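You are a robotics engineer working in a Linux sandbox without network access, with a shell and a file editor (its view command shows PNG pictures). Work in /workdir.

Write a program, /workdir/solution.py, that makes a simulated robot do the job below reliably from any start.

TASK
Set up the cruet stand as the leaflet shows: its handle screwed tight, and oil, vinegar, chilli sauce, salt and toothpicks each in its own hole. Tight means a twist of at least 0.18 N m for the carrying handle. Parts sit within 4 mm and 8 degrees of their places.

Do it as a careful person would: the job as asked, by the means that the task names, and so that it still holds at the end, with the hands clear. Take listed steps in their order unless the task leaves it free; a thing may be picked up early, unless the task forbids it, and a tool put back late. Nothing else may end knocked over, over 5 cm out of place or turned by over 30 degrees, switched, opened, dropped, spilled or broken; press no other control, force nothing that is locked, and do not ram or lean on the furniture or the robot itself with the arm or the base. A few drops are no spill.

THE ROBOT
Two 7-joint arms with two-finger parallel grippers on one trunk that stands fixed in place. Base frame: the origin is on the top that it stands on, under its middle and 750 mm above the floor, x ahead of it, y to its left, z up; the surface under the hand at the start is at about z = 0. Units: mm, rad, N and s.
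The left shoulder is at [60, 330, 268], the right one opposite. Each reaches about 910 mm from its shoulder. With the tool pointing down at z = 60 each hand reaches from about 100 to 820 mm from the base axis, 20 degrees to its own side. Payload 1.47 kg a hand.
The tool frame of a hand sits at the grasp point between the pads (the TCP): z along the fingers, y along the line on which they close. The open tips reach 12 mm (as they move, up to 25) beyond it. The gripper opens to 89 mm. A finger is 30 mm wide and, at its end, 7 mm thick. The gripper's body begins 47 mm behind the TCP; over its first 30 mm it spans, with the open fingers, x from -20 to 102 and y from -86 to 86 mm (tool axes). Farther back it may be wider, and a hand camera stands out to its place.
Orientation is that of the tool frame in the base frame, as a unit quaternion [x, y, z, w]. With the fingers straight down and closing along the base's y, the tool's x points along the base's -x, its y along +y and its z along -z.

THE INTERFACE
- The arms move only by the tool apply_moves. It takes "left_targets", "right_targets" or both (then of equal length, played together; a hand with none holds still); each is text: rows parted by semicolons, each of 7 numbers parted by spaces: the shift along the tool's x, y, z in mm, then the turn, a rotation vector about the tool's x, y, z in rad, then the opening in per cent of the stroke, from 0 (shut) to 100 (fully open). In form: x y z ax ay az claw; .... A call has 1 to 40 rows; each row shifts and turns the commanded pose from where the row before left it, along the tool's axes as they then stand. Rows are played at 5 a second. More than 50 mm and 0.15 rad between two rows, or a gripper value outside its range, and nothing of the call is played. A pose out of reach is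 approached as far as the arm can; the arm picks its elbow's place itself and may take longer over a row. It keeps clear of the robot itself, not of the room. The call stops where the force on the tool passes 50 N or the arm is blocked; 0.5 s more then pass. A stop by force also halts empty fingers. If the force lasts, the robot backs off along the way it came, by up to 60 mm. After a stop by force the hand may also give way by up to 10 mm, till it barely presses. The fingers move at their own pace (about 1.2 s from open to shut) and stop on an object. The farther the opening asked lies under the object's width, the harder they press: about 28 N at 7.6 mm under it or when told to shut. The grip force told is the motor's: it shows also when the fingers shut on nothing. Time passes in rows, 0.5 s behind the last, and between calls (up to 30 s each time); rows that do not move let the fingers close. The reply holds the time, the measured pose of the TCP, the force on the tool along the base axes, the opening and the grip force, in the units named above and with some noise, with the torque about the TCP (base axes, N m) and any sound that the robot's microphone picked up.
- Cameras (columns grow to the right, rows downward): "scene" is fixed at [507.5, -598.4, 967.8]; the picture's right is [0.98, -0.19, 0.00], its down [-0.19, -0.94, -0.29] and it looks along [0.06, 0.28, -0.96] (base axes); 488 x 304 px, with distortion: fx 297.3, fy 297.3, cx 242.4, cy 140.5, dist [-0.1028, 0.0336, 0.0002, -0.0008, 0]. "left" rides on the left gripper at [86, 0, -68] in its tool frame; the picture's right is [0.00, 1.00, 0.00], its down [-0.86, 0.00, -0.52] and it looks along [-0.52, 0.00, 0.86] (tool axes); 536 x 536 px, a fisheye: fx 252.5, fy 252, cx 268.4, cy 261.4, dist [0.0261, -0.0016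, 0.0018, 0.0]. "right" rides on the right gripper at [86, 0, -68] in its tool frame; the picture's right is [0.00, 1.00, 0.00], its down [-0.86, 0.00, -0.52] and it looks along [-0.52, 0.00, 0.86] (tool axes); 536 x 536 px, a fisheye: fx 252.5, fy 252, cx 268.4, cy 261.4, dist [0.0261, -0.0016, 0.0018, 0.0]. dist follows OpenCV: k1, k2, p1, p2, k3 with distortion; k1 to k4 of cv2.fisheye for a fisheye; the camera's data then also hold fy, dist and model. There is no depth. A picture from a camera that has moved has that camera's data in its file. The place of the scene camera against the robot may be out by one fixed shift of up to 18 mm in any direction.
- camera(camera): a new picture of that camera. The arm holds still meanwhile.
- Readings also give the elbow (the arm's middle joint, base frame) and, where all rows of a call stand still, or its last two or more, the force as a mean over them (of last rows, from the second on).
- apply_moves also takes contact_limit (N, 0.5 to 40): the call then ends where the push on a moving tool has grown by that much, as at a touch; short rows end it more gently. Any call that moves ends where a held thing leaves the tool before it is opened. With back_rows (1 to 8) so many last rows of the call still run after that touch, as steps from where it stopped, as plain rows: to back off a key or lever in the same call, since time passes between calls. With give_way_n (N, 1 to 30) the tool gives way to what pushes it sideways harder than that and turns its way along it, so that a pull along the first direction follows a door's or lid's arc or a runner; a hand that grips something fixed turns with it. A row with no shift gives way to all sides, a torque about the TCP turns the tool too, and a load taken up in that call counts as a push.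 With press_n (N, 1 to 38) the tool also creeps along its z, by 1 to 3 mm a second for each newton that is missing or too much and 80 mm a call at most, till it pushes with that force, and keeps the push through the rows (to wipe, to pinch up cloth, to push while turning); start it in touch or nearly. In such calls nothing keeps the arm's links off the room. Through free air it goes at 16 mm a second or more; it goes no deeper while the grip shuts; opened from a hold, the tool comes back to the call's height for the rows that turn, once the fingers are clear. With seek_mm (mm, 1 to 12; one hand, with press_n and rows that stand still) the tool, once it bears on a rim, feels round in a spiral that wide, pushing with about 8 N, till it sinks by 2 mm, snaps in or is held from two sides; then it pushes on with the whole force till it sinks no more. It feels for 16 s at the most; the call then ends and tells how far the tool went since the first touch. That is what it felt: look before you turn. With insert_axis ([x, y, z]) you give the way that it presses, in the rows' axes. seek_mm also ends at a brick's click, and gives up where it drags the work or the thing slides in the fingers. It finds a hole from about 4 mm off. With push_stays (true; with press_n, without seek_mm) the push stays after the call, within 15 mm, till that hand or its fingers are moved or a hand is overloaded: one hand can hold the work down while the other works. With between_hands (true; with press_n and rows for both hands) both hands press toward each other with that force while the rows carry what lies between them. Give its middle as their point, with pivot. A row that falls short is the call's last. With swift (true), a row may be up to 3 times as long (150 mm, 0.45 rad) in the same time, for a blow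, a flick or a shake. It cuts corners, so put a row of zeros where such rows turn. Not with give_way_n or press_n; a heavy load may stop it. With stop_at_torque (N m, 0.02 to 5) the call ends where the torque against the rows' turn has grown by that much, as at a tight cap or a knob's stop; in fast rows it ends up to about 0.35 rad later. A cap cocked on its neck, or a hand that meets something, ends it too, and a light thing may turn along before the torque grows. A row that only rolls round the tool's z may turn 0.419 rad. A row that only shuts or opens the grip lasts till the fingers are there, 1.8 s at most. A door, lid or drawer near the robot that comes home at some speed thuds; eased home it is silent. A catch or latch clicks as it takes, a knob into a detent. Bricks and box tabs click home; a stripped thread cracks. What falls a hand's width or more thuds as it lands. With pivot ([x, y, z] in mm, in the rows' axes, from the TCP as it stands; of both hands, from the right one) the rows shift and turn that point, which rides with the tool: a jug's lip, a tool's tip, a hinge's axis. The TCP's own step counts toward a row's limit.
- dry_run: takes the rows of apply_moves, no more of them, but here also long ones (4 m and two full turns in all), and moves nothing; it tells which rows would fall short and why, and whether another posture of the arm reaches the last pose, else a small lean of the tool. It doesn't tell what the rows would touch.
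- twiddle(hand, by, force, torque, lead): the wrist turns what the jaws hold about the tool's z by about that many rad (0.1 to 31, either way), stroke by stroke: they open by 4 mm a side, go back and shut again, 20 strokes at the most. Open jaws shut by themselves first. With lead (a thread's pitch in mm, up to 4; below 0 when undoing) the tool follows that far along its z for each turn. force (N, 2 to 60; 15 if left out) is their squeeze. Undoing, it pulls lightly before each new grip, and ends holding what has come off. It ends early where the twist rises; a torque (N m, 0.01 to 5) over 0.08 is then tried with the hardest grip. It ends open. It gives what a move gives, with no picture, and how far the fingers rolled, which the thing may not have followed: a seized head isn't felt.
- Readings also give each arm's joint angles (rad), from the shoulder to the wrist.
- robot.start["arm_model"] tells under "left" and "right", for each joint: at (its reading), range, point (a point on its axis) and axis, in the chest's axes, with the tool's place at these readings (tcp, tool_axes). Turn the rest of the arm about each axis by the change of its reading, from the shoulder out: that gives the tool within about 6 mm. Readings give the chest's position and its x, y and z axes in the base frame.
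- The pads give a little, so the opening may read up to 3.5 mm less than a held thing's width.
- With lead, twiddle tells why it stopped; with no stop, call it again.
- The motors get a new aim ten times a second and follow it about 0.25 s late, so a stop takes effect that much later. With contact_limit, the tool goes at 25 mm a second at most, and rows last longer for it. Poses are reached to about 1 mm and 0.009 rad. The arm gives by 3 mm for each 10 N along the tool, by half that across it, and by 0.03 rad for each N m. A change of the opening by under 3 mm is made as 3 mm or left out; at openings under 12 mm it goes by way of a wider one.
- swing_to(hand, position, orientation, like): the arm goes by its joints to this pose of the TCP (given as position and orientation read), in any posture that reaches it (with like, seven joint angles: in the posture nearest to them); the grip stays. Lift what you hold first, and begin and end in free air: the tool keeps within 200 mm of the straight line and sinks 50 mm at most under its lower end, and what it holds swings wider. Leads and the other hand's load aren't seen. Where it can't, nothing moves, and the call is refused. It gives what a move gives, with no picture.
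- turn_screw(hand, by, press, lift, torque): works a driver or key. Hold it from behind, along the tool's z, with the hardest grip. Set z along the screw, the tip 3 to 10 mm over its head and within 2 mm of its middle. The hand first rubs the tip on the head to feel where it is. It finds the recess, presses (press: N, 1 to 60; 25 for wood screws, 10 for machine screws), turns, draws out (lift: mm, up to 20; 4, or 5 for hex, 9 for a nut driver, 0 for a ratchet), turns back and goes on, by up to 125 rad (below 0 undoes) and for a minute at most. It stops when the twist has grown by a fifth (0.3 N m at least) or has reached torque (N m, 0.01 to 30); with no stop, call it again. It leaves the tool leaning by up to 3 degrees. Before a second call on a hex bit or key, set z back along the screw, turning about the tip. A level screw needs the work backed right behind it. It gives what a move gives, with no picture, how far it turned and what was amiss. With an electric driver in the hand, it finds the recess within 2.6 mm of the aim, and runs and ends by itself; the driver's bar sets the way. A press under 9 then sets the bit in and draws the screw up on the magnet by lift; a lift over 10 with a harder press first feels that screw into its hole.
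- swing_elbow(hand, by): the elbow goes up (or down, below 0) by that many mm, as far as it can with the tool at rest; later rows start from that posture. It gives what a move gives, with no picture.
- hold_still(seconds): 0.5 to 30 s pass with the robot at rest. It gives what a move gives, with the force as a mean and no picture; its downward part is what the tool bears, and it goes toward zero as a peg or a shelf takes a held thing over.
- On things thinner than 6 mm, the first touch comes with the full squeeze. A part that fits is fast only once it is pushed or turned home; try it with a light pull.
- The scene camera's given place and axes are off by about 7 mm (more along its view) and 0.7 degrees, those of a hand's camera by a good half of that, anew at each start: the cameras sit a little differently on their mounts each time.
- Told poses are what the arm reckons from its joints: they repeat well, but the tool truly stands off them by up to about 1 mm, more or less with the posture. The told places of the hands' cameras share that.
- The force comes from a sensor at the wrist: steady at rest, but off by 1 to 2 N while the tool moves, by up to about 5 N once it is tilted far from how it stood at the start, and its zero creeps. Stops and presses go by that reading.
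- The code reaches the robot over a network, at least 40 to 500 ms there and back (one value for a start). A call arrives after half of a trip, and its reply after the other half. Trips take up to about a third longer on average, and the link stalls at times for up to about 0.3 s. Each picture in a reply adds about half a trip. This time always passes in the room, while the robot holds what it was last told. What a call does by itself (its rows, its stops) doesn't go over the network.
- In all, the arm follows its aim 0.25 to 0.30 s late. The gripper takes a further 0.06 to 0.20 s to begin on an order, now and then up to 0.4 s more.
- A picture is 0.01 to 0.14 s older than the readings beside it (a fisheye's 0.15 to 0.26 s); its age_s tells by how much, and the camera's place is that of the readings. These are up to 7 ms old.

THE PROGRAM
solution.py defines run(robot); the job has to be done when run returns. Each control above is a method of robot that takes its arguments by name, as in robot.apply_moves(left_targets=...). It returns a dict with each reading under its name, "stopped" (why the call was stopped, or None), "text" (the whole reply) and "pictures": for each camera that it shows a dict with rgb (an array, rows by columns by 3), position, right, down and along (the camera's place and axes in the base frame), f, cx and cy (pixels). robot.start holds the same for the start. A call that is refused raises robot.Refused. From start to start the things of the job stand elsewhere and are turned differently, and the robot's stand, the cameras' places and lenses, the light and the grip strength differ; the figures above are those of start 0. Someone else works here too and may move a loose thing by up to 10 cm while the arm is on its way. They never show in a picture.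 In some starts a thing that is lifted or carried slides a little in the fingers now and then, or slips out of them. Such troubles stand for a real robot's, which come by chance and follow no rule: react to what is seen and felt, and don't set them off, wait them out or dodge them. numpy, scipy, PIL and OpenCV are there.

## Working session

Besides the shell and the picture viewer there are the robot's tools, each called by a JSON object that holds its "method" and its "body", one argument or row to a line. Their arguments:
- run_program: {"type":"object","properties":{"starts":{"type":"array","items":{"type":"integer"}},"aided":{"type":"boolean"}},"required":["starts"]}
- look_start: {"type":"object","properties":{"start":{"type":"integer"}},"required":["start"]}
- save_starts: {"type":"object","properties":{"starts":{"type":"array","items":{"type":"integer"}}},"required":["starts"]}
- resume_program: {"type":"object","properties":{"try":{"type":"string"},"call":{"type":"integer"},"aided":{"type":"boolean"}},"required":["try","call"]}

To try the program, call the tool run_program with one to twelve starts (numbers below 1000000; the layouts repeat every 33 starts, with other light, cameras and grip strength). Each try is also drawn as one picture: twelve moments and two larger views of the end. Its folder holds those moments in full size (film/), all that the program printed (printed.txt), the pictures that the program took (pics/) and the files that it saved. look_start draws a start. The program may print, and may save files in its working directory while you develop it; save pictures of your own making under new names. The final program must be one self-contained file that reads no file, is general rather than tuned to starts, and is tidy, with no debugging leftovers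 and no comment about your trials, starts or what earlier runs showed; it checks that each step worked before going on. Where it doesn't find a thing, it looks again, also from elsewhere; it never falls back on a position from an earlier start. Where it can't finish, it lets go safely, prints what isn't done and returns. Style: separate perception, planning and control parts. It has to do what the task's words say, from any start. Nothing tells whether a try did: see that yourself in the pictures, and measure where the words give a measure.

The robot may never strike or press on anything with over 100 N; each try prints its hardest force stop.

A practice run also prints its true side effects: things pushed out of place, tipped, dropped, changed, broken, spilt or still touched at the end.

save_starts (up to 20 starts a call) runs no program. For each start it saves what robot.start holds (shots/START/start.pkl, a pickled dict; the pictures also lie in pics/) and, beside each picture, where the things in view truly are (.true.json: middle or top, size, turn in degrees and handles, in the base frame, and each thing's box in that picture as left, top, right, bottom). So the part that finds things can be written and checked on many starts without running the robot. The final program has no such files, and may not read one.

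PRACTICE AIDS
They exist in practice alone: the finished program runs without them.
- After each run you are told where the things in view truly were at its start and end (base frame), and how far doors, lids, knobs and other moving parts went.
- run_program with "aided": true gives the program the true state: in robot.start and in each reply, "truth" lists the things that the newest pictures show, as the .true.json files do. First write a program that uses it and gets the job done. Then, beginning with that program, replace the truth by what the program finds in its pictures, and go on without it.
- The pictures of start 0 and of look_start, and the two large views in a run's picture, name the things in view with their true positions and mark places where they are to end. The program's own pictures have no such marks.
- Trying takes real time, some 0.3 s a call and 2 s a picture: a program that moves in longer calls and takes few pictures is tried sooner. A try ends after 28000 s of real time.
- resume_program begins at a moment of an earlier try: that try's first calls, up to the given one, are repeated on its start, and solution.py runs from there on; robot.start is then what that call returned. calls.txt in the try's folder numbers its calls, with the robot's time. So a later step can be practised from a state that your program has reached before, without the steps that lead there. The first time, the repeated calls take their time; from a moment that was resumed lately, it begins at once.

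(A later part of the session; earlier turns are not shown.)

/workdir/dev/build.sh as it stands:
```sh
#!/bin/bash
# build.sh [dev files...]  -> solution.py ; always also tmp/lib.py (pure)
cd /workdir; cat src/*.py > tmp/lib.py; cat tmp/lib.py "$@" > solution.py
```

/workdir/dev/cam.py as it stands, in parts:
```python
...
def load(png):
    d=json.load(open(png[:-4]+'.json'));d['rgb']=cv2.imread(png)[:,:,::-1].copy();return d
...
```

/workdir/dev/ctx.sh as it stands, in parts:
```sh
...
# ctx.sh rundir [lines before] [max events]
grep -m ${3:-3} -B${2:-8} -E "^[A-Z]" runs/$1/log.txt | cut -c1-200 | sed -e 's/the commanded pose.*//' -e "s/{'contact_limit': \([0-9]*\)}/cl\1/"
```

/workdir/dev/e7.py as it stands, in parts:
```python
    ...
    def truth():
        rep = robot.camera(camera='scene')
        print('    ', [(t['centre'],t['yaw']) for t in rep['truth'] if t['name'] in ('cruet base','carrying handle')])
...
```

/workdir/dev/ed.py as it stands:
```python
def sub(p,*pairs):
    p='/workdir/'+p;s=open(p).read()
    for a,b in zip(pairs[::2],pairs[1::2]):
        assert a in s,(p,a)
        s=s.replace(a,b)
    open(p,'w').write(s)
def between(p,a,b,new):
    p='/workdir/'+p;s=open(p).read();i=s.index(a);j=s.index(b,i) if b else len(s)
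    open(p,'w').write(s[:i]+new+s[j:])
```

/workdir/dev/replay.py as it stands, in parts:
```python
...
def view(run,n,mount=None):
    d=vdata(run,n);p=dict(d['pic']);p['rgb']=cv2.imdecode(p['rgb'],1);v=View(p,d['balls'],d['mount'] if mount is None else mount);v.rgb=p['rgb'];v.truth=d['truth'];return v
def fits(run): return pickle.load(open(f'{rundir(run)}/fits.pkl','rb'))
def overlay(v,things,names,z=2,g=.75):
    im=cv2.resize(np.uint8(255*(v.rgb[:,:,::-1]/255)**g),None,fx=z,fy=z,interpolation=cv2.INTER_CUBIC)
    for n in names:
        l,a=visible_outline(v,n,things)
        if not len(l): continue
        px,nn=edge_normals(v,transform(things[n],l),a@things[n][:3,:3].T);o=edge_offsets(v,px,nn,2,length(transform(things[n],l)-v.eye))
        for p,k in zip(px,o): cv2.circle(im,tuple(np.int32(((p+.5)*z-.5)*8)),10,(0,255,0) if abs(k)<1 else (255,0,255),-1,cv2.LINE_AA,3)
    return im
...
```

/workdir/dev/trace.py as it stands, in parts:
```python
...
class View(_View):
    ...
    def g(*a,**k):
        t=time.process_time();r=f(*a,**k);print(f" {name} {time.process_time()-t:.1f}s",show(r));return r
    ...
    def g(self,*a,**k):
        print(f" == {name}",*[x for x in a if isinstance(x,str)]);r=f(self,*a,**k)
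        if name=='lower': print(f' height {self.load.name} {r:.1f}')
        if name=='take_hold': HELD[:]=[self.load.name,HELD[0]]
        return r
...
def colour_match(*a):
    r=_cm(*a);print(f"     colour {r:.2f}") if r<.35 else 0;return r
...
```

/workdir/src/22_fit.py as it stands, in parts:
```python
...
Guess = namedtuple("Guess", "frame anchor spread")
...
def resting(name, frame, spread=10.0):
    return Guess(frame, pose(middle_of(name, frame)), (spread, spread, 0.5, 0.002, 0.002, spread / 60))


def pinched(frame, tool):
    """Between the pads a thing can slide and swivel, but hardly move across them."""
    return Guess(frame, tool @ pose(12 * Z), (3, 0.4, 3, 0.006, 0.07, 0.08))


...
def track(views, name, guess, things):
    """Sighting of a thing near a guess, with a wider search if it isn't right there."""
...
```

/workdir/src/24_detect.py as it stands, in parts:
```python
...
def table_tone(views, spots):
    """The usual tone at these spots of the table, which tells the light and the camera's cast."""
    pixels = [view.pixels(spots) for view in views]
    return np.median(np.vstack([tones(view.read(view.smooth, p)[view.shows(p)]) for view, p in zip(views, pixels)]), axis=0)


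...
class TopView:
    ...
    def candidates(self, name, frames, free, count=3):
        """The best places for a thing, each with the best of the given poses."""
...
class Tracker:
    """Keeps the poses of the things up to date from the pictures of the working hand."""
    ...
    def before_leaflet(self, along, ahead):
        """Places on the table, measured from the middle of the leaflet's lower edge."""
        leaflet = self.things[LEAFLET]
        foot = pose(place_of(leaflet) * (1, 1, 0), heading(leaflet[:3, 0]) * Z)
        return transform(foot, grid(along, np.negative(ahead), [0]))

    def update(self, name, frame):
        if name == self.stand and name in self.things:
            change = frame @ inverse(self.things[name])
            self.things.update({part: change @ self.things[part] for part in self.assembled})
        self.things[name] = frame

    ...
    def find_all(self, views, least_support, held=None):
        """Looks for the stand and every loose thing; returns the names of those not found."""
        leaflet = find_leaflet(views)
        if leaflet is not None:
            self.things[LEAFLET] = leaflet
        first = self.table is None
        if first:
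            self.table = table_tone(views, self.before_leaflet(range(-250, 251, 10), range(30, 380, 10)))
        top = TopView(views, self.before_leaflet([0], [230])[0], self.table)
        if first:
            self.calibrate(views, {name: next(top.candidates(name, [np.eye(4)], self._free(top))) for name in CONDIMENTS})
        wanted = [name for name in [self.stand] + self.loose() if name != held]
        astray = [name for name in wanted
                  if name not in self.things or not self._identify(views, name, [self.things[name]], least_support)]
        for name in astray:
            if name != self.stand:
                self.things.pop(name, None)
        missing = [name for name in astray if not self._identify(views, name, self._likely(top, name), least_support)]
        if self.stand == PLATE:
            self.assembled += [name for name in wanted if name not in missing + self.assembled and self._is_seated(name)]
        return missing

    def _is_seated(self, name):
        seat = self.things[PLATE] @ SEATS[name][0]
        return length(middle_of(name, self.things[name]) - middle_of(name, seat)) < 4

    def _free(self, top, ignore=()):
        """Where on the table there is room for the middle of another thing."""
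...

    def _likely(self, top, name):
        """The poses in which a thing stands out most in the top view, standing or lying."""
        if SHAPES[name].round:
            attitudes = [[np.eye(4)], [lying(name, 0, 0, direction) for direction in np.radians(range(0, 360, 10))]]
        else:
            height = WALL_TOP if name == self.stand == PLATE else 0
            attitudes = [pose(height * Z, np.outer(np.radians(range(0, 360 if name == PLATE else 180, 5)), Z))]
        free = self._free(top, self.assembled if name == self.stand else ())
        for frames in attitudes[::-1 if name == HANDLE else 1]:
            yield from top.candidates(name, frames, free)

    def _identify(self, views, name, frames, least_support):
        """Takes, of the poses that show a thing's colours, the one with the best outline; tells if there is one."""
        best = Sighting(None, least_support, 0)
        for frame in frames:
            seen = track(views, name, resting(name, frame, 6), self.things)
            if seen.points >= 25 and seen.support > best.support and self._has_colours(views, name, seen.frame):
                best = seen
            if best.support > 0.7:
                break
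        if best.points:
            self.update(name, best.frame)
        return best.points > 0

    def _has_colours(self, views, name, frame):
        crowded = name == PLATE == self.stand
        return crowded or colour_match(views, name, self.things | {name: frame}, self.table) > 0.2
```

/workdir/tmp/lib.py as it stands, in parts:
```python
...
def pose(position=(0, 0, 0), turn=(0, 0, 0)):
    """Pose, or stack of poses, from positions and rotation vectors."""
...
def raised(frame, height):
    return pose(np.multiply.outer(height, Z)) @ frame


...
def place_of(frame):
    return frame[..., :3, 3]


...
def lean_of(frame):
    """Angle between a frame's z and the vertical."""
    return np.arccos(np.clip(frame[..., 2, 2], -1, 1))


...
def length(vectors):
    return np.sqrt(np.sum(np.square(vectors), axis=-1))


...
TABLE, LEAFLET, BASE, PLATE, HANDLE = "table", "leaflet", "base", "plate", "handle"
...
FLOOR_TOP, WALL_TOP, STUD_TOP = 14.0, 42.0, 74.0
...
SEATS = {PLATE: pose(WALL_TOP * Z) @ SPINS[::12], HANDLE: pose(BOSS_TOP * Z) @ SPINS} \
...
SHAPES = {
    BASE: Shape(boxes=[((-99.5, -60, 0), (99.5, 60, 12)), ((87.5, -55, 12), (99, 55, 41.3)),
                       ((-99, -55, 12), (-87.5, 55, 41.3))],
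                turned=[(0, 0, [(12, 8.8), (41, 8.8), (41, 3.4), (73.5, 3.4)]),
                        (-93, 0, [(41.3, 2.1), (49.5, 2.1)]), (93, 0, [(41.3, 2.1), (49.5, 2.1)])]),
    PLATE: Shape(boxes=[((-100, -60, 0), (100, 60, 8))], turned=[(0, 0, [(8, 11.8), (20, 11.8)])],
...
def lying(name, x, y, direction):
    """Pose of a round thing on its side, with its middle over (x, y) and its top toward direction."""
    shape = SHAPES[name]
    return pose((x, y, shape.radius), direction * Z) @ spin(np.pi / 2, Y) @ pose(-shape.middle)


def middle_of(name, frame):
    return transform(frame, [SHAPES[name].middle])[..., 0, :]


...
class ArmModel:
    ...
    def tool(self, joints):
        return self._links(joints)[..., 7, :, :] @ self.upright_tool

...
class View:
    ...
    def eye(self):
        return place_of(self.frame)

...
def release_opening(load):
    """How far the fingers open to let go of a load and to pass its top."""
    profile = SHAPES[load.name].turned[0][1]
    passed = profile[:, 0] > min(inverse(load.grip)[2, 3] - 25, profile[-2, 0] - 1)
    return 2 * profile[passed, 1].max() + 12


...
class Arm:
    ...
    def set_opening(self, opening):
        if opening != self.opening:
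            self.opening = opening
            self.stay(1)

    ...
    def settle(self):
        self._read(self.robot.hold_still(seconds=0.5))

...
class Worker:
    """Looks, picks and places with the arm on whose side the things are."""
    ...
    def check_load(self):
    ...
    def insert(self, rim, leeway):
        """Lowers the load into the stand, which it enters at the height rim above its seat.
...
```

View /workdir/runs/026_start128/film.png

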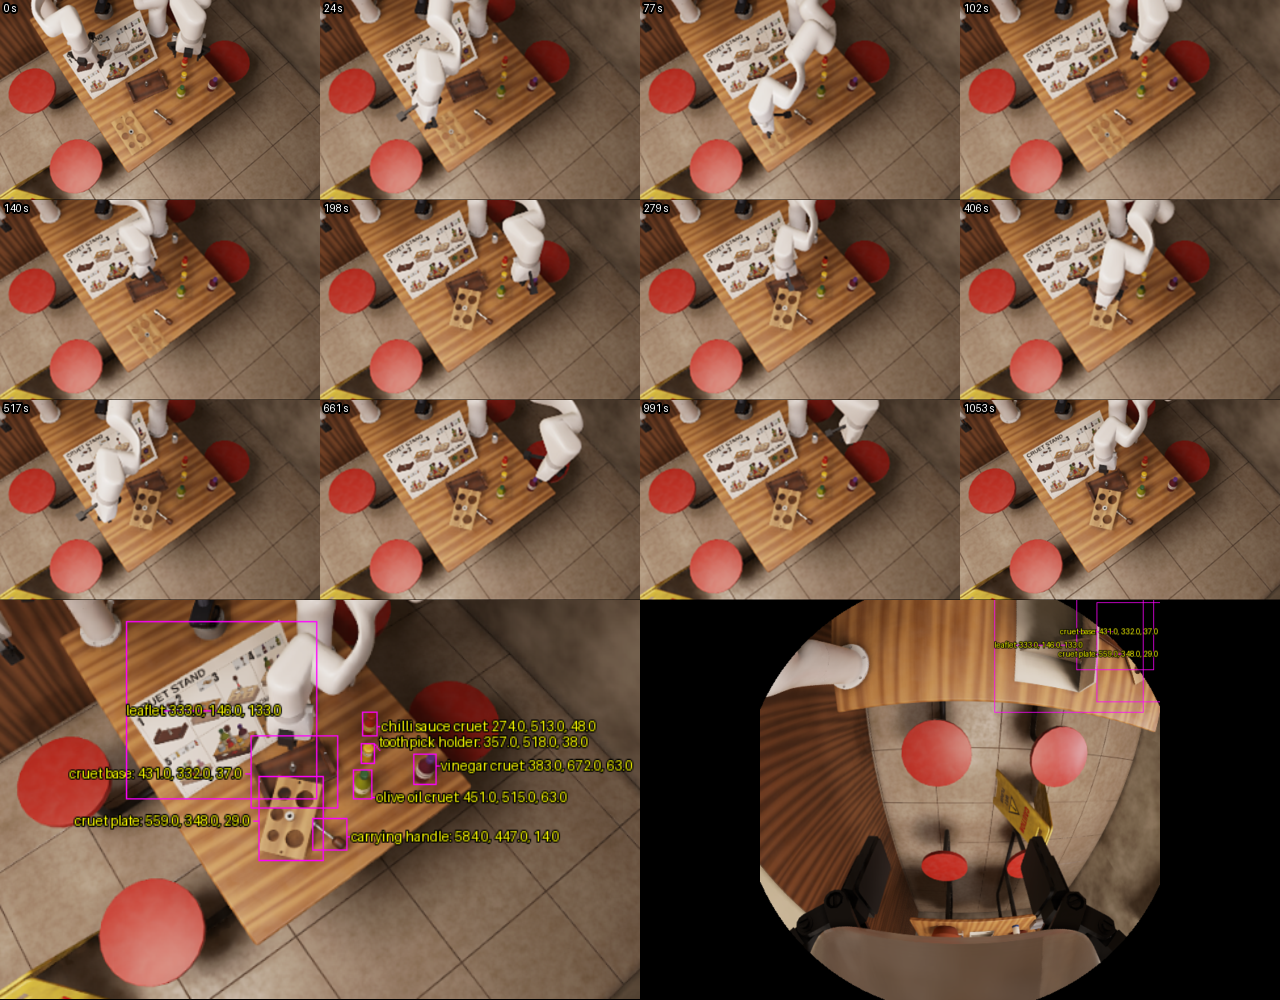

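```bash
cd /workdir; for d in runs/0[12]*; do [ -f $d/log.txt ] || continue; n=$(grep -c "not in the fingers" $d/log.txt); m=$(grep -c "no longer where" $d/log.txt); [ $n -gt 0 ] && { echo "== $d drops $n moves $m"; grep -B1 "not in the fingers" $d/log.txt | grep -v "^--" | sed -e 's/F \[.*//' -e "s/{.*}//" | paste - - | cut -c1-150; }; done; ls -d runs/019* runs/02[016]* | wc -l; grep FINAL runs/026_start128/log.txt; grep -h "^ JUMP" runs/0[12]*/log.txt | awk '{print}' | grep -v "tilt 0 " | head -20
```

```text
== runs/020_start91 drops 1 moves 0
  #97 180s apply  p [285.5, -309.4, 167.1] w 0.0/15 	Trying again: the handle is not in the fingers.
== runs/021_start103 drops 1 moves 0
  #160 309s apply  p [599.5, -186.5, 183.4] w 0.0/16 	Setback: the oil is not in the fingers.
== runs/021_start106 drops 1 moves 0
  #44 92s apply  p [400.8, -591.4, 34.2] w 0.0/19 	Setback: the plate is not in the fingers.
== runs/021_start115 drops 1 moves 1
  #40 84s apply  p [362.2, -545.1, 181.1] w 19.0/1 	Setback: the plate is not in the fingers.
== runs/021_start119 drops 1 moves 0
  #72 152s apply  p [418.7, 594.8, 32.3] w 0.0/22 	Setback: the handle is not in the fingers.
== runs/021_start120 drops 5 moves 0
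  #40 81s apply  p [205.6, -517.8, 88.0] w 0.0/21 	Setback: the plate is not in the fingers.
  #232 396s apply  p [666.0, -296.3, 183.6] w 0.0/20 	Setback: the vinegar is not in the fingers.
  #263 443s apply  p [665.0, -294.3, 195.0] w 0.0/16 	Setback: the vinegar is not in the fingers.
  #353 576s apply  p [501.1, -163.3, 179.8] w 1.2/1 	Setback: the salt is not in the fingers.
  #414 676s swing  p [531.4, -324.9, 187.3] w 0.0/18 	Setback: the salt is not in the fingers.
== runs/021_start128 drops 2 moves 0
  #43 89s apply  p [686.7, 298.9, 118.9] w 0.0/17 	Setback: the plate is not in the fingers.
  #84 163s apply  p [687.6, 299.3, 113.1] w 0.0/15 	Setback: the plate is not in the fingers.
== runs/021_start99 drops 2 moves 0
  #66 136s apply  p [554.1, -495.4, 144.4] w 0.0/15 	Setback: the handle is not in the fingers.
  #105 213s apply  p [353.1, -447.7, 178.5] w 0.0/19 	Setback: the handle is not in the fingers.
== runs/026_start128 drops 1 moves 1
  #85 171s swing  p [570.8, 355.2, 185.0] w 0.0/17 	Setback: the plate is not in the fingers.
27
 FINAL {'base': ([431.0, 332.0, 37.0], -56.0, 0), 'plate': ([559.0, 348.0, 29.0], -5.0, 10), 'oil': ([451.0, 515.0, 63.0], 76.0, 0), 'vinegar': ([383.0, 672.0, 63.0], -2.0, 0), 'chilli sauce': ([274.0, 513.0, 48.0], -85.0, 0), 'salt': ([128.0, 440.0, 35.0], -66.0, 0), 'toothpicks': ([357.0, 518.0, 38.0], -58.0, 0), 'handle': ([584.0, 447.0, 14.0], 151.0, 90), 'leaflet': ([333.0, 146.0, 133.0], 135.0, 0)}
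 JUMP handle [574.0, -426.0, 14.0] -> [511.0, -454.0, 14.0] tilt 90 held ['plate', 'plate']
 JUMP handle [426.0, 595.0, 14.0] -> [414.0, 529.0, 14.0] tilt 90 held ['plate', None]
```

```bash
cd /workdir; cat dev/replay.py; grep -n -E "^[A-Z]|== survey" runs/026_start128/log.txt | head -8; awk '/not in the fingers/{f=1} f&&/fit/{print; n++} n>22{exit}' runs/026_start128/log.txt | cut -c1-150; grep -E "^[A-Z]|JUMP" runs/026_start106/log.txt; for r in 106 99 120; do grep -E "Tz" runs/026_start$r/log.txt | grep "{'press_n': 6} " | awk '{printf "%s ", $(NF)}'; echo; done
```

```text
import sys;sys.path[:0]=['/workdir/dev','/workdir/tmp']
import lib;from lib import *
import pickle,glob
np.set_printoptions(precision=2,suppress=True,linewidth=200)
def rundir(n): return glob.glob(f'/workdir/runs/{int(n):03d}_*')[0] if str(n).isdigit() else n
def vdata(run,n): return pickle.load(open(f'{rundir(run)}/view{n:03d}.pkl','rb'))
def view(run,n,mount=None):
    d=vdata(run,n);p=dict(d['pic']);p['rgb']=cv2.imdecode(p['rgb'],1);v=View(p,d['balls'],d['mount'] if mount is None else mount);v.rgb=p['rgb'];v.truth=d['truth'];return v
def fits(run): return pickle.load(open(f'{rundir(run)}/fits.pkl','rb'))
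def overlay(v,things,names,z=2,g=.75):
    im=cv2.resize(np.uint8(255*(v.rgb[:,:,::-1]/255)**g),None,fx=z,fy=z,interpolation=cv2.INTER_CUBIC)
    for n in names:
        l,a=visible_outline(v,n,things)
        if not len(l): continue
        px,nn=edge_normals(v,transform(things[n],l),a@things[n][:3,:3].T);o=edge_offsets(v,px,nn,2,length(transform(things[n],l)-v.eye))
        for p,k in zip(px,o): cv2.circle(im,tuple(np.int32(((p+.5)*z-.5)*8)),10,(0,255,0) if abs(k)<1 else (255,0,255),-1,cv2.LINE_AA,3)
    return im
def show_fit(run,i,z=2):
    f=fits(run)[i];th=f['things']|{n:r[0] for n,r in f['res'].items()}
    return [overlay(view(run,n,vdata(run,n)['mount']@f['mount']),th,list(f['res']),z) for n in f['views']]
if __name__=='__main__':
    ims=[im for i in sys.argv[2:] for im in show_fit(sys.argv[1],int(i))]
    ims=[im[:860,40:-40] for im in ims]
    cv2.imwrite('tmp/m.png',np.hstack(ims))
4: == survey
64:Setback: the plate is no longer where it was.
66: == survey
126:Setback: the plate is not in the fingers.
127: == survey
225:Setback: the plate is nowhere to be seen.
227: == survey
301:Setback: the plate is nowhere to be seen.
 fit42 base: [430.  330.8  -0.2] yaw 124.0 lean 0.2 moved [-0.2 -0.6  0.2] sup 0.68/1246 err [-0.9 -1.2 -0.4] truetilt 0
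 fit43 oil: [449.8 514.7  -0.6] yaw -3.1 lean 0.1 moved [-0.1 -0.1  0.1] sup 0.88/557 err [-1.2 -0.4 -1. ] truetilt 0
 fit44 vinegar: [381.8 671.9  -0.6] yaw 1.9 lean 0.1 moved [0.  0.  0.1] sup 0.93/576 err [-1.1 -0.1 -1. ] truetilt 0
 fit45 chilli sauce: [273.1 512.2   0.1] yaw 0.6 lean 0.1 moved [-0.5 -0.1  0.1] sup 0.75/340 err [-0.9 -0.8 -0.3] truetilt 0
 fit46 toothpicks: [356.1 517.1   0.3] yaw -0.6 lean 0.0 moved [-0.3 -0.4  0.2] sup 0.82/316 err [-0.9 -0.9  1.2] truetilt 0
 fit47 handle: [556.5 398.6  13.7] yaw 60.5 lean 90.0 moved [-1.8  1.  -0.1] sup 0.56/475 err [-0.5 -0.5 -0.3] truetilt 90
 fit48 handle: [555.9 399.5  12.2] yaw 60.1 lean 89.8 moved [ 0.2 -0.2  0.2] sup 0.59/478 err [-0.7  0.2 -1.7] truetilt 90
 fit49 salt: [126.5 439.4   0.1] yaw 2.3 lean 0.1 moved [ 0.4 -0.3  0.2] sup 0.82/238 err [-1.5 -0.6  1. ] truetilt 0
 fit50 plate: [556.4 348.    0.7] yaw -4.3 lean 0.0 moved [-0.3  0.4  0.7] sup 0.42/1195 err [ -2.6   0.  -18.3] truetilt 10
 fit51 plate: [556.4 348.2   2.8] yaw -4.4 lean 0.4 moved [0.  0.3 0.7] sup 0.40/1423 err [ -2.6   0.1 -16.2] truetilt 10
 fit52 plate: [665.9 347.9   0.3] yaw 3.8 lean 0.0 moved [-0.8  0.3  0.3] sup 0.21/1615 err [106.9  -0.1 -18.7] truetilt 10
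 fit53 plate: [665.6 343.7   2.3] yaw -0.5 lean 0.4 moved [-0.7  0.4  0.2] sup 0.22/1612 err [106.6  -4.4 -16.7] truetilt 10
 fit54 plate: [592.6 313.1   0.2] yaw -85.9 lean 0.0 moved [-1.6  0.4  0.2] sup 0.21/1412 err [ 33.6 -34.9 -18.8] truetilt 10
 fit55 plate: [609.2 308.   -2.4] yaw -83.0 lean 0.7 moved [ 0.  -0.2 -0.2] sup 0.24/1452 err [ 50.3 -39.9 -21.4] truetilt 10
 fit56 handle: [556.1 398.8  13.8] yaw 60.3 lean 90.0 moved [-0.9  1.5 -0.1] sup 0.56/469 err [-0.7 -0.4 -0.3] truetilt 90
 fit57 handle: [556.4 399.1  12.6] yaw 60.4 lean 89.9 moved [ 0.1 -0.3  0.1] sup 0.60/472 err [-0.5 -0.1 -1.3] truetilt 90
 fit58 handle: [333.4 275.3  13.7] yaw 129.6 lean 90.0 moved [-3.4  0.  -0.1] sup 0.38/332 err [-285.7 -129.4   -0.3] truetilt 90
 fit59 handle: [311.6 288.8  13.2] yaw 145.4 lean 89.9 moved [-0.3  0.2 -0. ] sup 0.37/107 err [-317.7 -127.    -0.7] truetilt 90
 fit60 handle: [409.4 212.7  13.8] yaw 141.6 lean 90.0 moved [-0.4 -0.7 -0. ] sup 0.44/402 err [-217.7 -200.1   -0.2] truetilt 90
 fit61 handle: [450.  195.1  12.4] yaw 157.9 lean 90.2 moved [-0.7  0.6 -0. ] sup 0.32/332 err [-184.9 -231.2   -1.7] truetilt 90
 fit62 handle: [610.  311.2  -0. ] yaw 0.0 lean 0.0 moved [ 0.8 -1.4 -0. ] sup 0.36/440 err [  26.  -135.8   41. ] truetilt 90
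 fit63 handle: [609.7 311.5   1.4] yaw 17.7 lean 0.5 moved [-0.3  0.7 -0.1] sup 0.34/434 err [  25.4 -135.9   42.4] truetilt 90
 fit64 handle: [ 74.8 454.9   0. ] yaw -0.0 lean 0.0 moved [-1.9 -0.2  0. ] sup 0.23/145 err [-509.2    7.9   41. ] truetilt 90
 JUMP base [450.0, -296.0, 37.0] -> [374.0, -304.0, 37.0] tilt 0 held [None, None]
Setback: the base is no longer where it was.
Setback: the plate is no longer where it was.
All parts are in their places. The handle is tight, at 0.27 N m.
-0.02 0.0 -0.01 0.03 0.02 0.01 0.04 0.02 0.32 0.22 0.25 0.29 0.32 
-0.01 0.03 0.02 0.01 0.01 0.02 0.02 0.25 0.34 0.31 
0.03 0.02 0.03 0.01 0.03 0.01 0.03 0.16 0.25 0.3 0.34 
```

```bash
cd /workdir; awk '/height handle/{n++} n==2{f=1} f{print; k++} k>36{exit}' runs/026_start120/log.txt | cut -c1-170 | sed -e 's/the commanded pose.*//'; cat dev/moved.py; python3 dev/moved.py runs/026_start120 runs/026_start99
```

```text
 height handle 5.7
 == let_go
  #106 177s apply  p [397.0, -396.3, 174.1] w 39.5/0 F [0.4, -0.3, 0.2] Tz 0.01  
  #107 180s apply {'contact_limit': 8} p [396.5, -397.1, 244.1] w 39.5/0 F [0.5, -0.2, -0.1] Tz 0.0  
 strokes 0.5s [(6.8, 4.5)]
 route 0.0s 1
  #108 183s swing  p [397.4, -396.3, 238.7] w 39.5/0 F [0.1, 0.0, 0.0] Tz 0.0 dq 0.06 q [ 1.4 -1.3 -1.   2.3 -1.   1.8 -1.7]  
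  #110 184s apply  p [397.4, -396.4, 238.8] w 43.5/0 F [0.2, -0.1, 0.4] Tz 0.01  
 fit72 plate: [ 398.1 -396.4   41.6] yaw 152.3 lean 0.0 moved [ 0.4 -0.  -0.1] sup 0.96/258 err [ 0.1 -0.4 -0.4] truetilt 0
  #113 188s apply {'contact_limit': 4} p [397.7, -396.4, 167.6] w 43.5/0 F [0.2, -0.3, 0.2] Tz 0.02  
  #114 190s apply  p [397.7, -396.2, 167.8] w 27.5/28 F [0.8, 0.2, 0.8] Tz 0.01  
  #115 191s apply {'press_n': 6} p [397.8, -396.2, 167.8] w 27.5/28 F [-1.7, 0.3, 7.4] Tz 0.03  
  #116 196s apply {'press_n': 6, 'stop_at_torque': 0.15} p [398.8, -395.6, 166.8] w 27.5/28 F [-0.8, 4.2, 6.3] Tz 0.04  
  #117 197s apply  p [398.7, -395.6, 166.7] w 44.0/0 F [0.2, -0.5, 0.3] Tz 0.02  
  #118 200s apply {'contact_limit': 8} p [398.4, -396.9, 234.1] w 44.0/0 F [-0.1, -0.2, 0.0] Tz 0.0  
 strokes 0.5s [(7.2, 4.5)]
 route 0.0s 1
  #119 204s swing  p [379.4, -395.6, 278.4] w 44.0/0 F [0.1, -0.1, 0.1] Tz 0.01 dq 0.03 q [ 0.9 -0.9 -0.8  2.4 -0.6  1.5  0.3]  
  #120 207s swing  p [398.2, -396.4, 238.5] w 44.0/0 F [0.2, -0.4, 0.2] Tz 0.01 dq 0.07 q [ 1.4 -1.3 -1.   2.3 -1.   1.8 -1.7]  
 fit77 plate: [ 399.6 -396.3   41.5] yaw 152.0 lean 0.0 moved [ 1.4  0.1 -0.1] sup 0.96/256 err [ 0.6 -0.3 -0.5] truetilt 0
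  #124 212s apply {'contact_limit': 4} p [399.0, -396.4, 168.7] w 44.0/0 F [-0.1, -0.4, 0.4] Tz 0.01  
  #125 213s apply  p [399.0, -396.2, 168.6] w 27.5/28 F [0.0, 0.5, 0.0] Tz 0.01  
  #126 214s apply {'press_n': 6} p [399.1, -396.2, 168.5] w 27.5/28 F [-2.1, 0.2, 6.7] Tz 0.02  
  #127 218s apply {'press_n': 6, 'stop_at_torque': 0.15} p [400.2, -395.3, 167.4] w 27.5/28 F [0.5, 1.1, 5.2] Tz 0.04  
  #128 220s apply  p [400.2, -395.3, 167.4] w 44.0/0 F [0.0, -0.2, -0.2] Tz 0.01  
  #129 223s apply {'contact_limit': 8} p [399.4, -396.0, 235.1] w 44.0/0 F [0.0, -0.4, -0.2] Tz 0.01  
 strokes 0.5s [(7.2, 4.5)]
 route 0.0s 1
  #130 227s swing  p [380.6, -394.9, 278.9] w 44.0/0 F [0.2, -0.1, 0.0] Tz 0.01 dq 0.02 q [ 0.9 -0.9 -0.8  2.4 -0.6  1.5  0.3]  
  #131 230s swing  p [399.6, -396.9, 237.9] w 44.0/0 F [0.3, -0.4, -0.3] Tz 0.01 dq 0.06 q [ 1.4 -1.3 -1.   2.3 -1.   1.8 -1.7]  
 fit82 plate: [ 400.9 -396.7   41.4] yaw 151.4 lean 0.0 moved [ 1.4 -0.4 -0.2] sup 0.97/255 err [-0.1 -0.7 -0.6] truetilt 0
  #135 235s apply {'contact_limit': 4} p [400.9, -396.5, 168.5] w 44.0/0 F [0.1, -0.2, 0.0] Tz 0.01  
  #136 236s apply  p [400.8, -396.6, 168.7] w 28.0/28 F [-0.8, -1.2, 0.4] Tz 0.02  
  #137 237s apply {'press_n': 6} p [400.8, -396.6, 168.7] w 28.0/28 F [-3.3, -1.1, 9.0] Tz 0.03  
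  #138 241s apply {'press_n': 6, 'stop_at_torque': 0.15} p [403.4, -396.3, 167.7] w 28.0/28 F [2.0, 0.0, 6.9] Tz 0.04  
  #139 243s apply  p [403.4, -396.2, 167.6] w 44.5/0 F [0.5, -0.5, -0.2] Tz 0.01  
  #140 247s apply {'contact_limit': 8} p [401.0, -396.8, 234.5] w 44.5/0 F [0.1, -0.8, 0.0] Tz 0.01  
from replay import *
for d in sys.argv[1:]:
    last={}
    for p in sorted(glob.glob(d+'/view*.pkl')):
        v=pickle.load(open(p,'rb'))
        for n in (LEAFLET,BASE):
            t=v['truth'].get(n)
            if t:
                c=(*t['centre'],t['yaw'])
                if n in last and np.abs(np.subtract(c,last[n][0])).max()>1.5: print(d[-9:],n,last[n][0],'->',c,'calls',last[n][1],v['call'])
                last[n]=c,v['call']
_start120 base (400.0, -396.0, 37.0, 152.0) -> (403.0, -398.0, 37.0, 150.0) calls 134 145
_start120 base (404.0, -398.0, 37.0, 149.0) -> (406.0, -399.0, 37.0, 148.0) calls 156 167
_start120 base (406.0, -399.0, 37.0, 148.0) -> (406.0, -398.0, 37.0, 152.0) calls 167 178
6_start99 base (481.0, -361.0, 37.0, -78.0) -> (480.0, -361.0, 37.0, -80.0) calls 178 188
```

```bash
cd /workdir; cat > /tmp/p3.py <<'EOF'
import sys;sys.path.insert(0,'/workdir/dev')
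from ed import *
sub('src/22_fit.py','''def pinched(frame, tool):''','''def propped(name, frame):
    """What has fallen may rest on other things, at any height and slant."""
    return Guess(frame, pose(middle_of(name, frame)), (4, 4, 6, 0.1, 0.1, 0.06))


def pinched(frame, tool):''')
D='src/24_detect.py'
between(D,"        astray = [name for name in wanted","        for name in astray:",'''        known = {name: [resting(name, frame, 3)] for name, frame in self.things.items()}
        astray = [name for name in wanted if not self._identify(views, name, known.get(name, []), least_support)]
''')
between(D,"    def _likely(self","    def _identify",'''    def _likely(self, top, name):
        """Guesses for where a thing stands out most in the top view: on the table first, then on top of others."""
        if SHAPES[name].round:
            attitudes = [np.eye(4)[None], [lying(name, 0, 0, direction) for direction in np.radians(range(0, 360, 10))]]
        else:
            height = WALL_TOP if name == self.stand == PLATE else 0
            attitudes = [pose(height * Z, np.outer(np.radians(range(0, 360 if name == PLATE else 180, 5)), Z))]
        free = self._free(top, self.assembled if name == self.stand else ())
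        for frames in attitudes[::-1 if name == HANDLE else 1]:
            yield from (resting(name, frame, 6) for frame in top.candidates(name, frames, free))
        free = self._free(top, list(SHAPES))
        for height in (15, 50) if name != self.stand else ():
            for frames in attitudes:
                yield from (propped(name, frame) for frame in top.candidates(name, raised(frames, height), free, 2))

''')
sub(D,"def _identify(self, views, name, frames, least_support):","def _identify(self, views, name, guesses, least_support):",
"""        for frame in frames:
            seen = track(views, name, resting(name, frame, 6), self.things)""","""        for guess in guesses:
            seen = track(views, name, guess, self.things)""")
EOF
python3 /tmp/p3.py; dev/build.sh dev/trace.py; cat > dev/refind.py <<'EOF'
"""refind.py RUNDIR FIT : repeats the survey that begins with this fit"""
from replay import *
import time
run=sys.argv[1];F=fits(run);f=F[int(sys.argv[2])]
views=[view(run,n) for n in f['views']];truth=views[-1].truth
t=Tracker();t.things.update(f['things']);t.table=table_tone([view(run,n) for n in F[0]['views']],t.before_leaflet(range(-250, 251, 10), range(30, 380, 10)))
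if PLATE in f['guesses']: t.assembled+=[n for n in SEATS if n in t.things and (n==PLATE or t._is_seated(n))]
_tr=lib.track
def tr(v,n,g,th):
    s=_tr(v,n,g,th);print(f"{n} {'P' if g.spread[3]>.05 else ' '} from {middle_of(n,g.frame)} lean {np.degrees(lean_of(g.frame)):.0f} -> {middle_of(n,s.frame)} lean {np.degrees(lean_of(s.frame)):.0f} sup {s.support:.2f}/{s.points:.0f} col {colour_match(v,n,th|{n:s.frame},t.table):.2f} true {truth[n]['centre']} {truth[n]['tilt']}");return s
lib.track=tr;t0=time.time();print(t.find_all(views,.58 if len(views)<6 else .45),time.time()-t0)
ims=[cv2.resize(overlay(v,t.things,[n for n in t.things if n!=LEAFLET]),None,fx=.6,fy=.6,interpolation=cv2.INTER_AREA) for v in views[:3]];cv2.imwrite('tmp/m.png',np.hstack(ims))
EOF
python3 dev/refind.py runs/026_start128 42
```

```text
base   from [430.27 331.41  36.36] lean 0 -> [430.11 330.84  36.57] lean 0 sup 0.68/1246 col 0.63 true [431.0, 332.0, 37.0] 0
oil   from [449.9  514.73  61.95] lean 0 -> [449.84 514.65  62.02] lean 0 sup 0.88/557 col 0.89 true [451.0, 515.0, 63.0] 0
vinegar   from [381.83 671.85  61.87] lean 0 -> [381.87 671.88  62.02] lean 0 sup 0.93/576 col 0.86 true [383.0, 672.0, 63.0] 0
chilli sauce   from [273.62 512.34  47.59] lean 0 -> [273.17 512.27  47.74] lean 0 sup 0.76/340 col 0.87 true [274.0, 513.0, 48.0] 0
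toothpicks   from [356.34 517.53  39.03] lean 0 -> [356.08 517.15  39.2 ] lean 0 sup 0.82/316 col 0.44 true [357.0, 518.0, 38.0] 0
handle   from [585.36 445.54  13.74] lean 90 -> [583.52 446.49  13.65] lean 90 sup 0.57/471 col 0.83 true [584.0, 447.0, 14.0] 90
salt   from [126.14 439.69  35.86] lean 0 -> [126.51 439.42  36.02] lean 0 sup 0.82/238 col 0.85 true [128.0, 440.0, 35.0] 0
plate   from [556.7  347.63  10.  ] lean 0 -> [556.39 348.02  10.69] lean 0 sup 0.42/1195 col 0.61 true [559.0, 348.0, 29.0] 10
plate   from [666.7  347.63  10.  ] lean 0 -> [665.88 347.9   10.3 ] lean 0 sup 0.21/1615 col 0.46 true [559.0, 348.0, 29.0] 10
plate   from [594.2  312.63  10.  ] lean 0 -> [592.65 313.05  10.21] lean 0 sup 0.21/1412 col 0.55 true [559.0, 348.0, 29.0] 10
plate P from [556.7  347.63  25.  ] lean 0 -> [558.43 347.37  28.63] lean 10 sup 0.94/1419 col 0.70 true [559.0, 348.0, 29.0] 10
handle   from [584.2  445.13  13.8 ] lean 90 -> [583.81 446.16  13.65] lean 90 sup 0.61/387 col 0.89 true [584.0, 447.0, 14.0] 90
handle   from [301.7  317.63  13.8 ] lean 90 -> [298.26 317.64  13.66] lean 90 sup 0.38/332 col 0.47 true [584.0, 447.0, 14.0] 90
handle   from [366.7  247.63  13.8 ] lean 90 -> [366.32 246.94  13.77] lean 90 sup 0.44/402 col 0.40 true [584.0, 447.0, 14.0] 90
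handle   from [609.2  312.63  55.  ] lean 0 -> [610.06 311.2   54.96] lean 0 sup 0.36/395 col 0.10 true [584.0, 447.0, 14.0] 90
handle   from [ 76.7  455.13  55.  ] lean 0 -> [104.62 460.62  55.81] lean 0 sup 0.31/177 col 0.19 true [584.0, 447.0, 14.0] 90
handle   from [556.7  345.13  55.  ] lean 0 -> [555.65 346.23  55.07] lean 0 sup 0.27/275 col 0.34 true [584.0, 447.0, 14.0] 90
handle P from [144.2  437.63  70.  ] lean 0 -> [151.32 440.76  56.65] lean 22 sup 0.52/163 col 0.47 true [584.0, 447.0, 14.0] 90
handle P from [486.7  -99.87  70.  ] lean 0 -> [485.02 -97.26  69.35] lean 2 sup 0.36/212 col 0.61 true [584.0, 447.0, 14.0] 90
handle P from [584.2  442.63  28.8 ] lean 90 -> [583.5  445.44  19.66] lean 96 sup 0.53/410 col 0.90 true [584.0, 447.0, 14.0] 90
handle P from [484.2  252.63  28.8 ] lean 90 -> [482.61 251.7   25.02] lean 89 sup 0.50/284 col 0.00 true [584.0, 447.0, 14.0] 90
handle P from [356.7  517.63 105.  ] lean 0 -> [356.65 517.13 103.41] lean 3 sup 0.35/312 col 0.10 true [584.0, 447.0, 14.0] 90
handle P from [431.7  330.13 105.  ] lean 0 -> [431.74 330.55 104.98] lean 0 sup 0.35/479 col 0.44 true [584.0, 447.0, 14.0] 90
handle P from [439.2  185.13  63.8 ] lean 90 -> [439.56 184.4   62.25] lean 87 sup 0.38/481 col 0.56 true [584.0, 447.0, 14.0] 90
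handle P from [426.7  212.63  63.8 ] lean 90 -> [427.62 212.25  64.89] lean 89 sup 0.30/528 col 0.46 true [584.0, 447.0, 14.0] 90
[] 24.745516300201416
```

```bash
cd /workdir; cat > /tmp/p4.py <<'EOF'
import sys;sys.path.insert(0,'/workdir/dev')
from ed import *
D='src/24_detect.py'
between(D,"    def _identify(self","    def _has_colours",'''    def _identify(self, views, name, guesses, least_support):
        """Takes, of the guesses that show a thing's colours, the one with the best outline; tells if there is one."""
        best, best_merit = None, least_support
        for guess in guesses:
            seen = track(views, name, guess, self.things)
            merit = seen.support - guess.spread[3]  # one that may lean finds more edges by chance
            if seen.points >= 25 and merit > best_merit and self._has_colours(views, name, seen.frame):
                best, best_merit = seen.frame, merit
            if best_merit > 0.65:
                break
        if best is not None:
            self.update(name, best)
        return best is not None

''')
EOF
python3 /tmp/p4.py; cat > dev/drops.py <<'EOF'

# ---------------- dev: practice drops in mid-carry ----------------
_swing=Worker.swing;DROP={}
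def swing(self,posture):
    if 'rng' not in DROP:
        DROP['rng']=np.random.default_rng(int(time.time()));DROP['names']=list(DROP['rng'].choice(list(SEATS),3,replace=False))
    if self.load and self.load.name in DROP['names'] and not self.room.uncertain and length(place_of(self.arm.model.tool(posture)-self.things[BASE])[:2])<120:
        DROP['names'].remove(self.load.name)
        self.arm.swing(self.arm.joints+DROP['rng'].uniform(.25,1)*(posture-self.arm.joints))
        print('DROP',self.load.name,place_of(self.arm.tool@self.load.grip))
        self.arm.set_opening(release_opening(self.load));self.arm.settle();self.arm.set_opening(0);self.check_load()
    return _swing(self,posture)
Worker.swing=swing
EOF
dev/build.sh dev/trace.py dev/drops.py
```

```text
(no output)
```

{"method": "run_program", "body": {
  "starts": [132,133,134,135,136,137],
  "aided": true
}}

```text
start 132: the program ran to its end; ended at 970 s after 564 calls; force stops 0; side effects: none; picture: runs/027_start132/film.png
truly, at the start (base frame, mm): cruet base middle [477.0, -362.0, 37.0], turned -75.0 degrees; cruet plate middle [287.0, -526.0, 10.0], turned 126.0 degrees; olive oil cruet middle [625.0, -260.0, 63.0], turned 10.0 degrees; vinegar cruet middle [657.0, -158.0, 63.0], turned 146.0 degrees; chilli sauce cruet middle [552.0, -91.0, 48.0], turned -88.0 degrees; salt shaker middle [507.0, -183.0, 35.0], turned 156.0 degrees; toothpick holder middle [347.0, -218.0, 38.0], turned 51.0 degrees; carrying handle middle [589.0, -478.0, 14.0], turned -160.0 degrees; leaflet middle [261.0, -74.0, 133.0], turned 56.0 degrees
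truly, at the end (base frame, mm): cruet base middle [482.0, -366.0, 37.0], turned -82.0 degrees; cruet plate middle [481.0, -366.0, 52.0], turned 98.0 degrees; olive oil cruet middle [465.0, -419.0, 77.0], turned -166.0 degrees; vinegar cruet middle [450.0, -317.0, 77.0], turned -176.0 degrees; chilli sauce cruet middle [516.0, -361.0, 62.0], turned -122.0 degrees; salt shaker middle [521.0, -417.0, 49.0], turned -106.0 degrees; toothpick holder middle [506.0, -306.0, 52.0], turned 107.0 degrees; carrying handle middle [482.0, -366.0, 117.0], turned -171.0 degrees; leaflet middle [261.0, -74.0, 133.0], turned 56.0 degrees
ndle had to be laid in the open first.
DROP handle [ 405.1 -408.8  108.8]
Setback: the handle is not in the fingers.
DROP toothpicks [ 466.6 -262.8  185.4]
Setback: the toothpicks is not in the fingers.
Setback: the toothpicks had to be laid in the open first.
DROP salt [ 552.  -269.4  132.7]
Setback: the salt is not in the fingers.
All parts are in their places. The handle is tight, at 0.28 N m.

start 133: the program ran to its end; ended at 1738 s after 813 calls; force stops 0; side effects: cr oil on the floor; picture: runs/027_start133/film.png
truly, at the start (base frame, mm): cruet base middle [510.0, 390.0, 37.0], turned -37.0 degrees; cruet plate middle [680.0, 254.0, 10.0], turned -133.0 degrees; olive oil cruet middle [304.0, 374.0, 63.0], turned -42.0 degrees; vinegar cruet middle [462.0, 262.0, 63.0], turned 38.0 degrees; chilli sauce cruet middle [430.0, 522.0, 48.0], turned -154.0 degrees; salt shaker middle [355.0, 501.0, 35.0], turned -110.0 degrees; toothpick holder middle [433.0, 623.0, 38.0], turned 96.0 degrees; carrying handle middle [380.0, 302.0, 14.0], turned -155.0 degrees; leaflet middle [271.0, 88.0, 133.0], turned 130.0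 degrees
truly, at the end (base frame, mm): cruet base middle [531.0, 393.0, 37.0], turned -43.0 degrees; cruet plate middle [532.0, 393.0, 52.0], turned -43.0 degrees; olive oil cruet middle [1076.0, 796.0, -728.0], turned -29.0 degrees; vinegar cruet middle [462.0, 262.0, 63.0], turned 38.0 degrees; chilli sauce cruet middle [430.0, 522.0, 48.0], turned -154.0 degrees; salt shaker middle [355.0, 501.0, 35.0], turned -110.0 degrees; toothpick holder middle [433.0, 623.0, 38.0], turned 96.0 degrees; carrying handle middle [531.0, 393.0, 117.0], turned -95.0 degrees; leaflet middle [271.0, 88.0, 133.0], turned 130.0 degrees
s nowhere to be seen.
Setback: the oil is nowhere to be seen.
Setback: the oil is nowhere to be seen.
Setback: the oil is nowhere to be seen.
Setback: the oil is nowhere to be seen.
Setback: the oil is nowhere to be seen.
Setback: the oil is nowhere to be seen.
Setback: the oil is nowhere to be seen.
Giving up: the oil is nowhere to be seen.
Not done: oil, vinegar, toothpicks, salt, chilli sauce.

start 134: the program ran to its end; ended at 805 s after 482 calls; force stops 0; side effects: none; picture: runs/027_start134/film.png
truly, at the start (base frame, mm): cruet base middle [458.0, 342.0, 37.0], turned -55.0 degrees; cruet plate middle [613.0, 198.0, 10.0], turned 55.0 degrees; olive oil cruet middle [419.0, 606.0, 63.0], turned -162.0 degrees; vinegar cruet middle [302.0, 319.0, 63.0], turned -140.0 degrees; chilli sauce cruet middle [272.0, 429.0, 48.0], turned -143.0 degrees; salt shaker middle [355.0, 474.0, 35.0], turned -159.0 degrees; toothpick holder middle [658.0, 419.0, 38.0], turned -71.0 degrees; carrying handle middle [517.0, 522.0, 14.0], turned 171.0 degrees; leaflet middle [307.0, 58.0, 133.0], turned 132.0 degrees
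truly, at the end (base frame, mm): cruet base middle [462.0, 343.0, 37.0], turned -56.0 degrees; cruet plate middle [462.0, 342.0, 52.0], turned 124.0 degrees; olive oil cruet middle [471.0, 285.0, 77.0], turned 67.0 degrees; vinegar cruet middle [413.0, 373.0, 77.0], turned -110.0 degrees; chilli sauce cruet middle [491.0, 362.0, 62.0], turned -125.0 degrees; salt shaker middle [521.0, 314.0, 49.0], turned -145.0 degrees; toothpick holder middle [458.0, 407.0, 52.0], turned -127.0 degrees; carrying handle middle [462.0, 343.0, 117.0], turned 138.0 degrees; leaflet middle [307.0, 58.0, 133.0], turned 132.0 degrees
DROP handle [564.6 405.7 132. ]
Setback: the handle is not in the fingers.
DROP vinegar [391.7 359.1  99.9]
Setback: the vinegar is not in the fingers.
DROP salt [448.6 438.3 127.8]
Setback: the salt is not in the fingers.
All parts are in their places. The handle is tight, at 0.29 N m.

start 135: the program ran to its end; ended at 969 s after 570 calls; force stops 0; side effects: none; picture: runs/027_start135/film.png
truly, at the start (base frame, mm): cruet base middle [295.0, -285.0, 37.0], turned 63.0 degrees; cruet plate middle [216.0, -543.0, 10.0], turned 153.0 degrees; olive oil cruet middle [485.0, -439.0, 63.0], turned 51.0 degrees; vinegar cruet middle [510.0, -249.0, 63.0], turned -95.0 degrees; chilli sauce cruet middle [469.0, -166.0, 48.0], turned 140.0 degrees; salt shaker middle [584.0, -321.0, 35.0], turned 142.0 degrees; toothpick holder middle [334.0, -458.0, 38.0], turned -120.0 degrees; carrying handle middle [425.0, -471.0, 14.0], turned -46.0 degrees; leaflet middle [201.0, -44.0, 133.0], turned 44.0 degrees
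truly, at the end (base frame, mm): cruet base middle [306.0, -294.0, 37.0], turned 53.0 degrees; cruet plate middle [306.0, -295.0, 52.0], turned 53.0 degrees; olive oil cruet middle [257.0, -322.0, 77.0], turned -58.0 degrees; vinegar cruet middle [319.0, -241.0, 77.0], turned -156.0 degrees; chilli sauce cruet middle [334.0, -316.0, 62.0], turned 158.0 degrees; salt shaker middle [297.0, -359.0, 49.0], turned 180.0 degrees; toothpick holder middle [364.0, -270.0, 52.0], turned -61.0 degrees; carrying handle middle [306.0, -294.0, 117.0], turned -98.0 degrees; leaflet middle [201.0, -44.0, 133.0], turned 44.0 degrees
DROP plate [ 297.2 -292.5  145.6]
Setback: the plate is not in the fingers.
Setback: the plate is no longer where it was.
DROP oil [ 275.3 -352.7  127.5]
Setback: the oil is not in the fingers.
DROP toothpicks [ 368.9 -328.9  108.4]
Setback: the toothpicks is not in the fingers.
All parts are in their places. The handle is tight, at 0.24 N m.

start 136: the program ran to its end; ended at 1165 s after 450 calls; force stops 0; side effects: none; picture: runs/027_start136/film.png
truly, at the start (base frame, mm): cruet base middle [429.0, -304.0, 37.0], turned 44.0 degrees; cruet plate middle [294.0, -480.0, 10.0], turned 115.0 degrees; olive oil cruet middle [600.0, -186.0, 63.0], turned 15.0 degrees; vinegar cruet middle [407.0, -156.0, 63.0], turned -152.0 degrees; chilli sauce cruet middle [712.0, -283.0, 48.0], turned -150.0 degrees; salt shaker middle [456.0, -53.0, 35.0], turned -148.0 degrees; toothpick holder middle [728.0, -179.0, 38.0], turned 71.0 degrees; carrying handle middle [627.0, -338.0, 14.0], turned 84.0 degrees; leaflet middle [229.0, -41.0, 133.0], turned 39.0 degrees
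truly, at the end (base frame, mm): cruet base middle [429.0, -304.0, 37.0], turned 44.0 degrees; cruet plate middle [384.0, -349.0, 64.0], turned 47.0 degrees; olive oil cruet middle [600.0, -186.0, 63.0], turned 15.0 degrees; vinegar cruet middle [407.0, -156.0, 63.0], turned -152.0 degrees; chilli sauce cruet middle [712.0, -283.0, 48.0], turned -150.0 degrees; salt shaker middle [456.0, -53.0, 35.0], turned -148.0 degrees; toothpick holder middle [728.0, -179.0, 38.0], turned 71.0 degrees; carrying handle middle [627.0, -338.0, 14.0], turned 84.0 degrees; leaflet middle [229.0, -41.0, 133.0], turned 39.0 degrees
etback: the base is nowhere to be seen.
Setback: the base is nowhere to be seen.
Setback: the base is nowhere to be seen.
Setback: the base is nowhere to be seen.
Setback: the base is nowhere to be seen.
Setback: the base is nowhere to be seen.
Setback: the base is nowhere to be seen.
Giving up: the base is nowhere to be seen.
Not done: plate, handle, oil, vinegar, toothpicks, salt, chilli sauce.

start 137: the program ran to its end; ended at 1385 s after 673 calls; force stops 0; side effects: cr picks on the floor; picture: runs/027_start137/film.png
truly, at the start (base frame, mm): cruet base middle [484.0, -249.0, 37.0], turned -61.0 degrees; cruet plate middle [267.0, -414.0, 10.0], turned -129.0 degrees; olive oil cruet middle [755.0, -282.0, 63.0], turned -174.0 degrees; vinegar cruet middle [672.0, -232.0, 63.0], turned 174.0 degrees; chilli sauce cruet middle [633.0, -356.0, 48.0], turned 122.0 degrees; salt shaker middle [436.0, -429.0, 35.0], turned -118.0 degrees; toothpick holder middle [637.0, -153.0, 38.0], turned 157.0 degrees; carrying handle middle [586.0, -421.0, 14.0], turned -31.0 degrees; leaflet middle [256.0, -76.0, 133.0], turned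 61.0 degrees
truly, at the end (base frame, mm): cruet base middle [480.0, -257.0, 37.0], turned -59.0 degrees; cruet plate middle [480.0, -258.0, 52.0], turned -59.0 degrees; olive oil cruet middle [474.0, -201.0, 77.0], turned 96.0 degrees; vinegar cruet middle [528.0, -290.0, 77.0], turned 105.0 degrees; chilli sauce cruet middle [633.0, -356.0, 48.0], turned 122.0 degrees; salt shaker middle [436.0, -429.0, 35.0], turned -118.0 degrees; toothpick holder middle [1228.0, -98.0, -736.0], turned 48.0 degrees; carrying handle middle [480.0, -257.0, 117.0], turned -76.0 degrees; leaflet middle [256.0, -76.0, 133.0], turned 61.0 degrees
cks is nowhere to be seen.
Setback: the toothpicks is nowhere to be seen.
Setback: the toothpicks is nowhere to be seen.
Setback: the toothpicks is nowhere to be seen.
Setback: the toothpicks is nowhere to be seen.
Setback: the toothpicks is nowhere to be seen.
Setback: the toothpicks is nowhere to be seen.
Giving up: the toothpicks is nowhere to be seen.
Not done: toothpicks, salt, chilli sauce.
```

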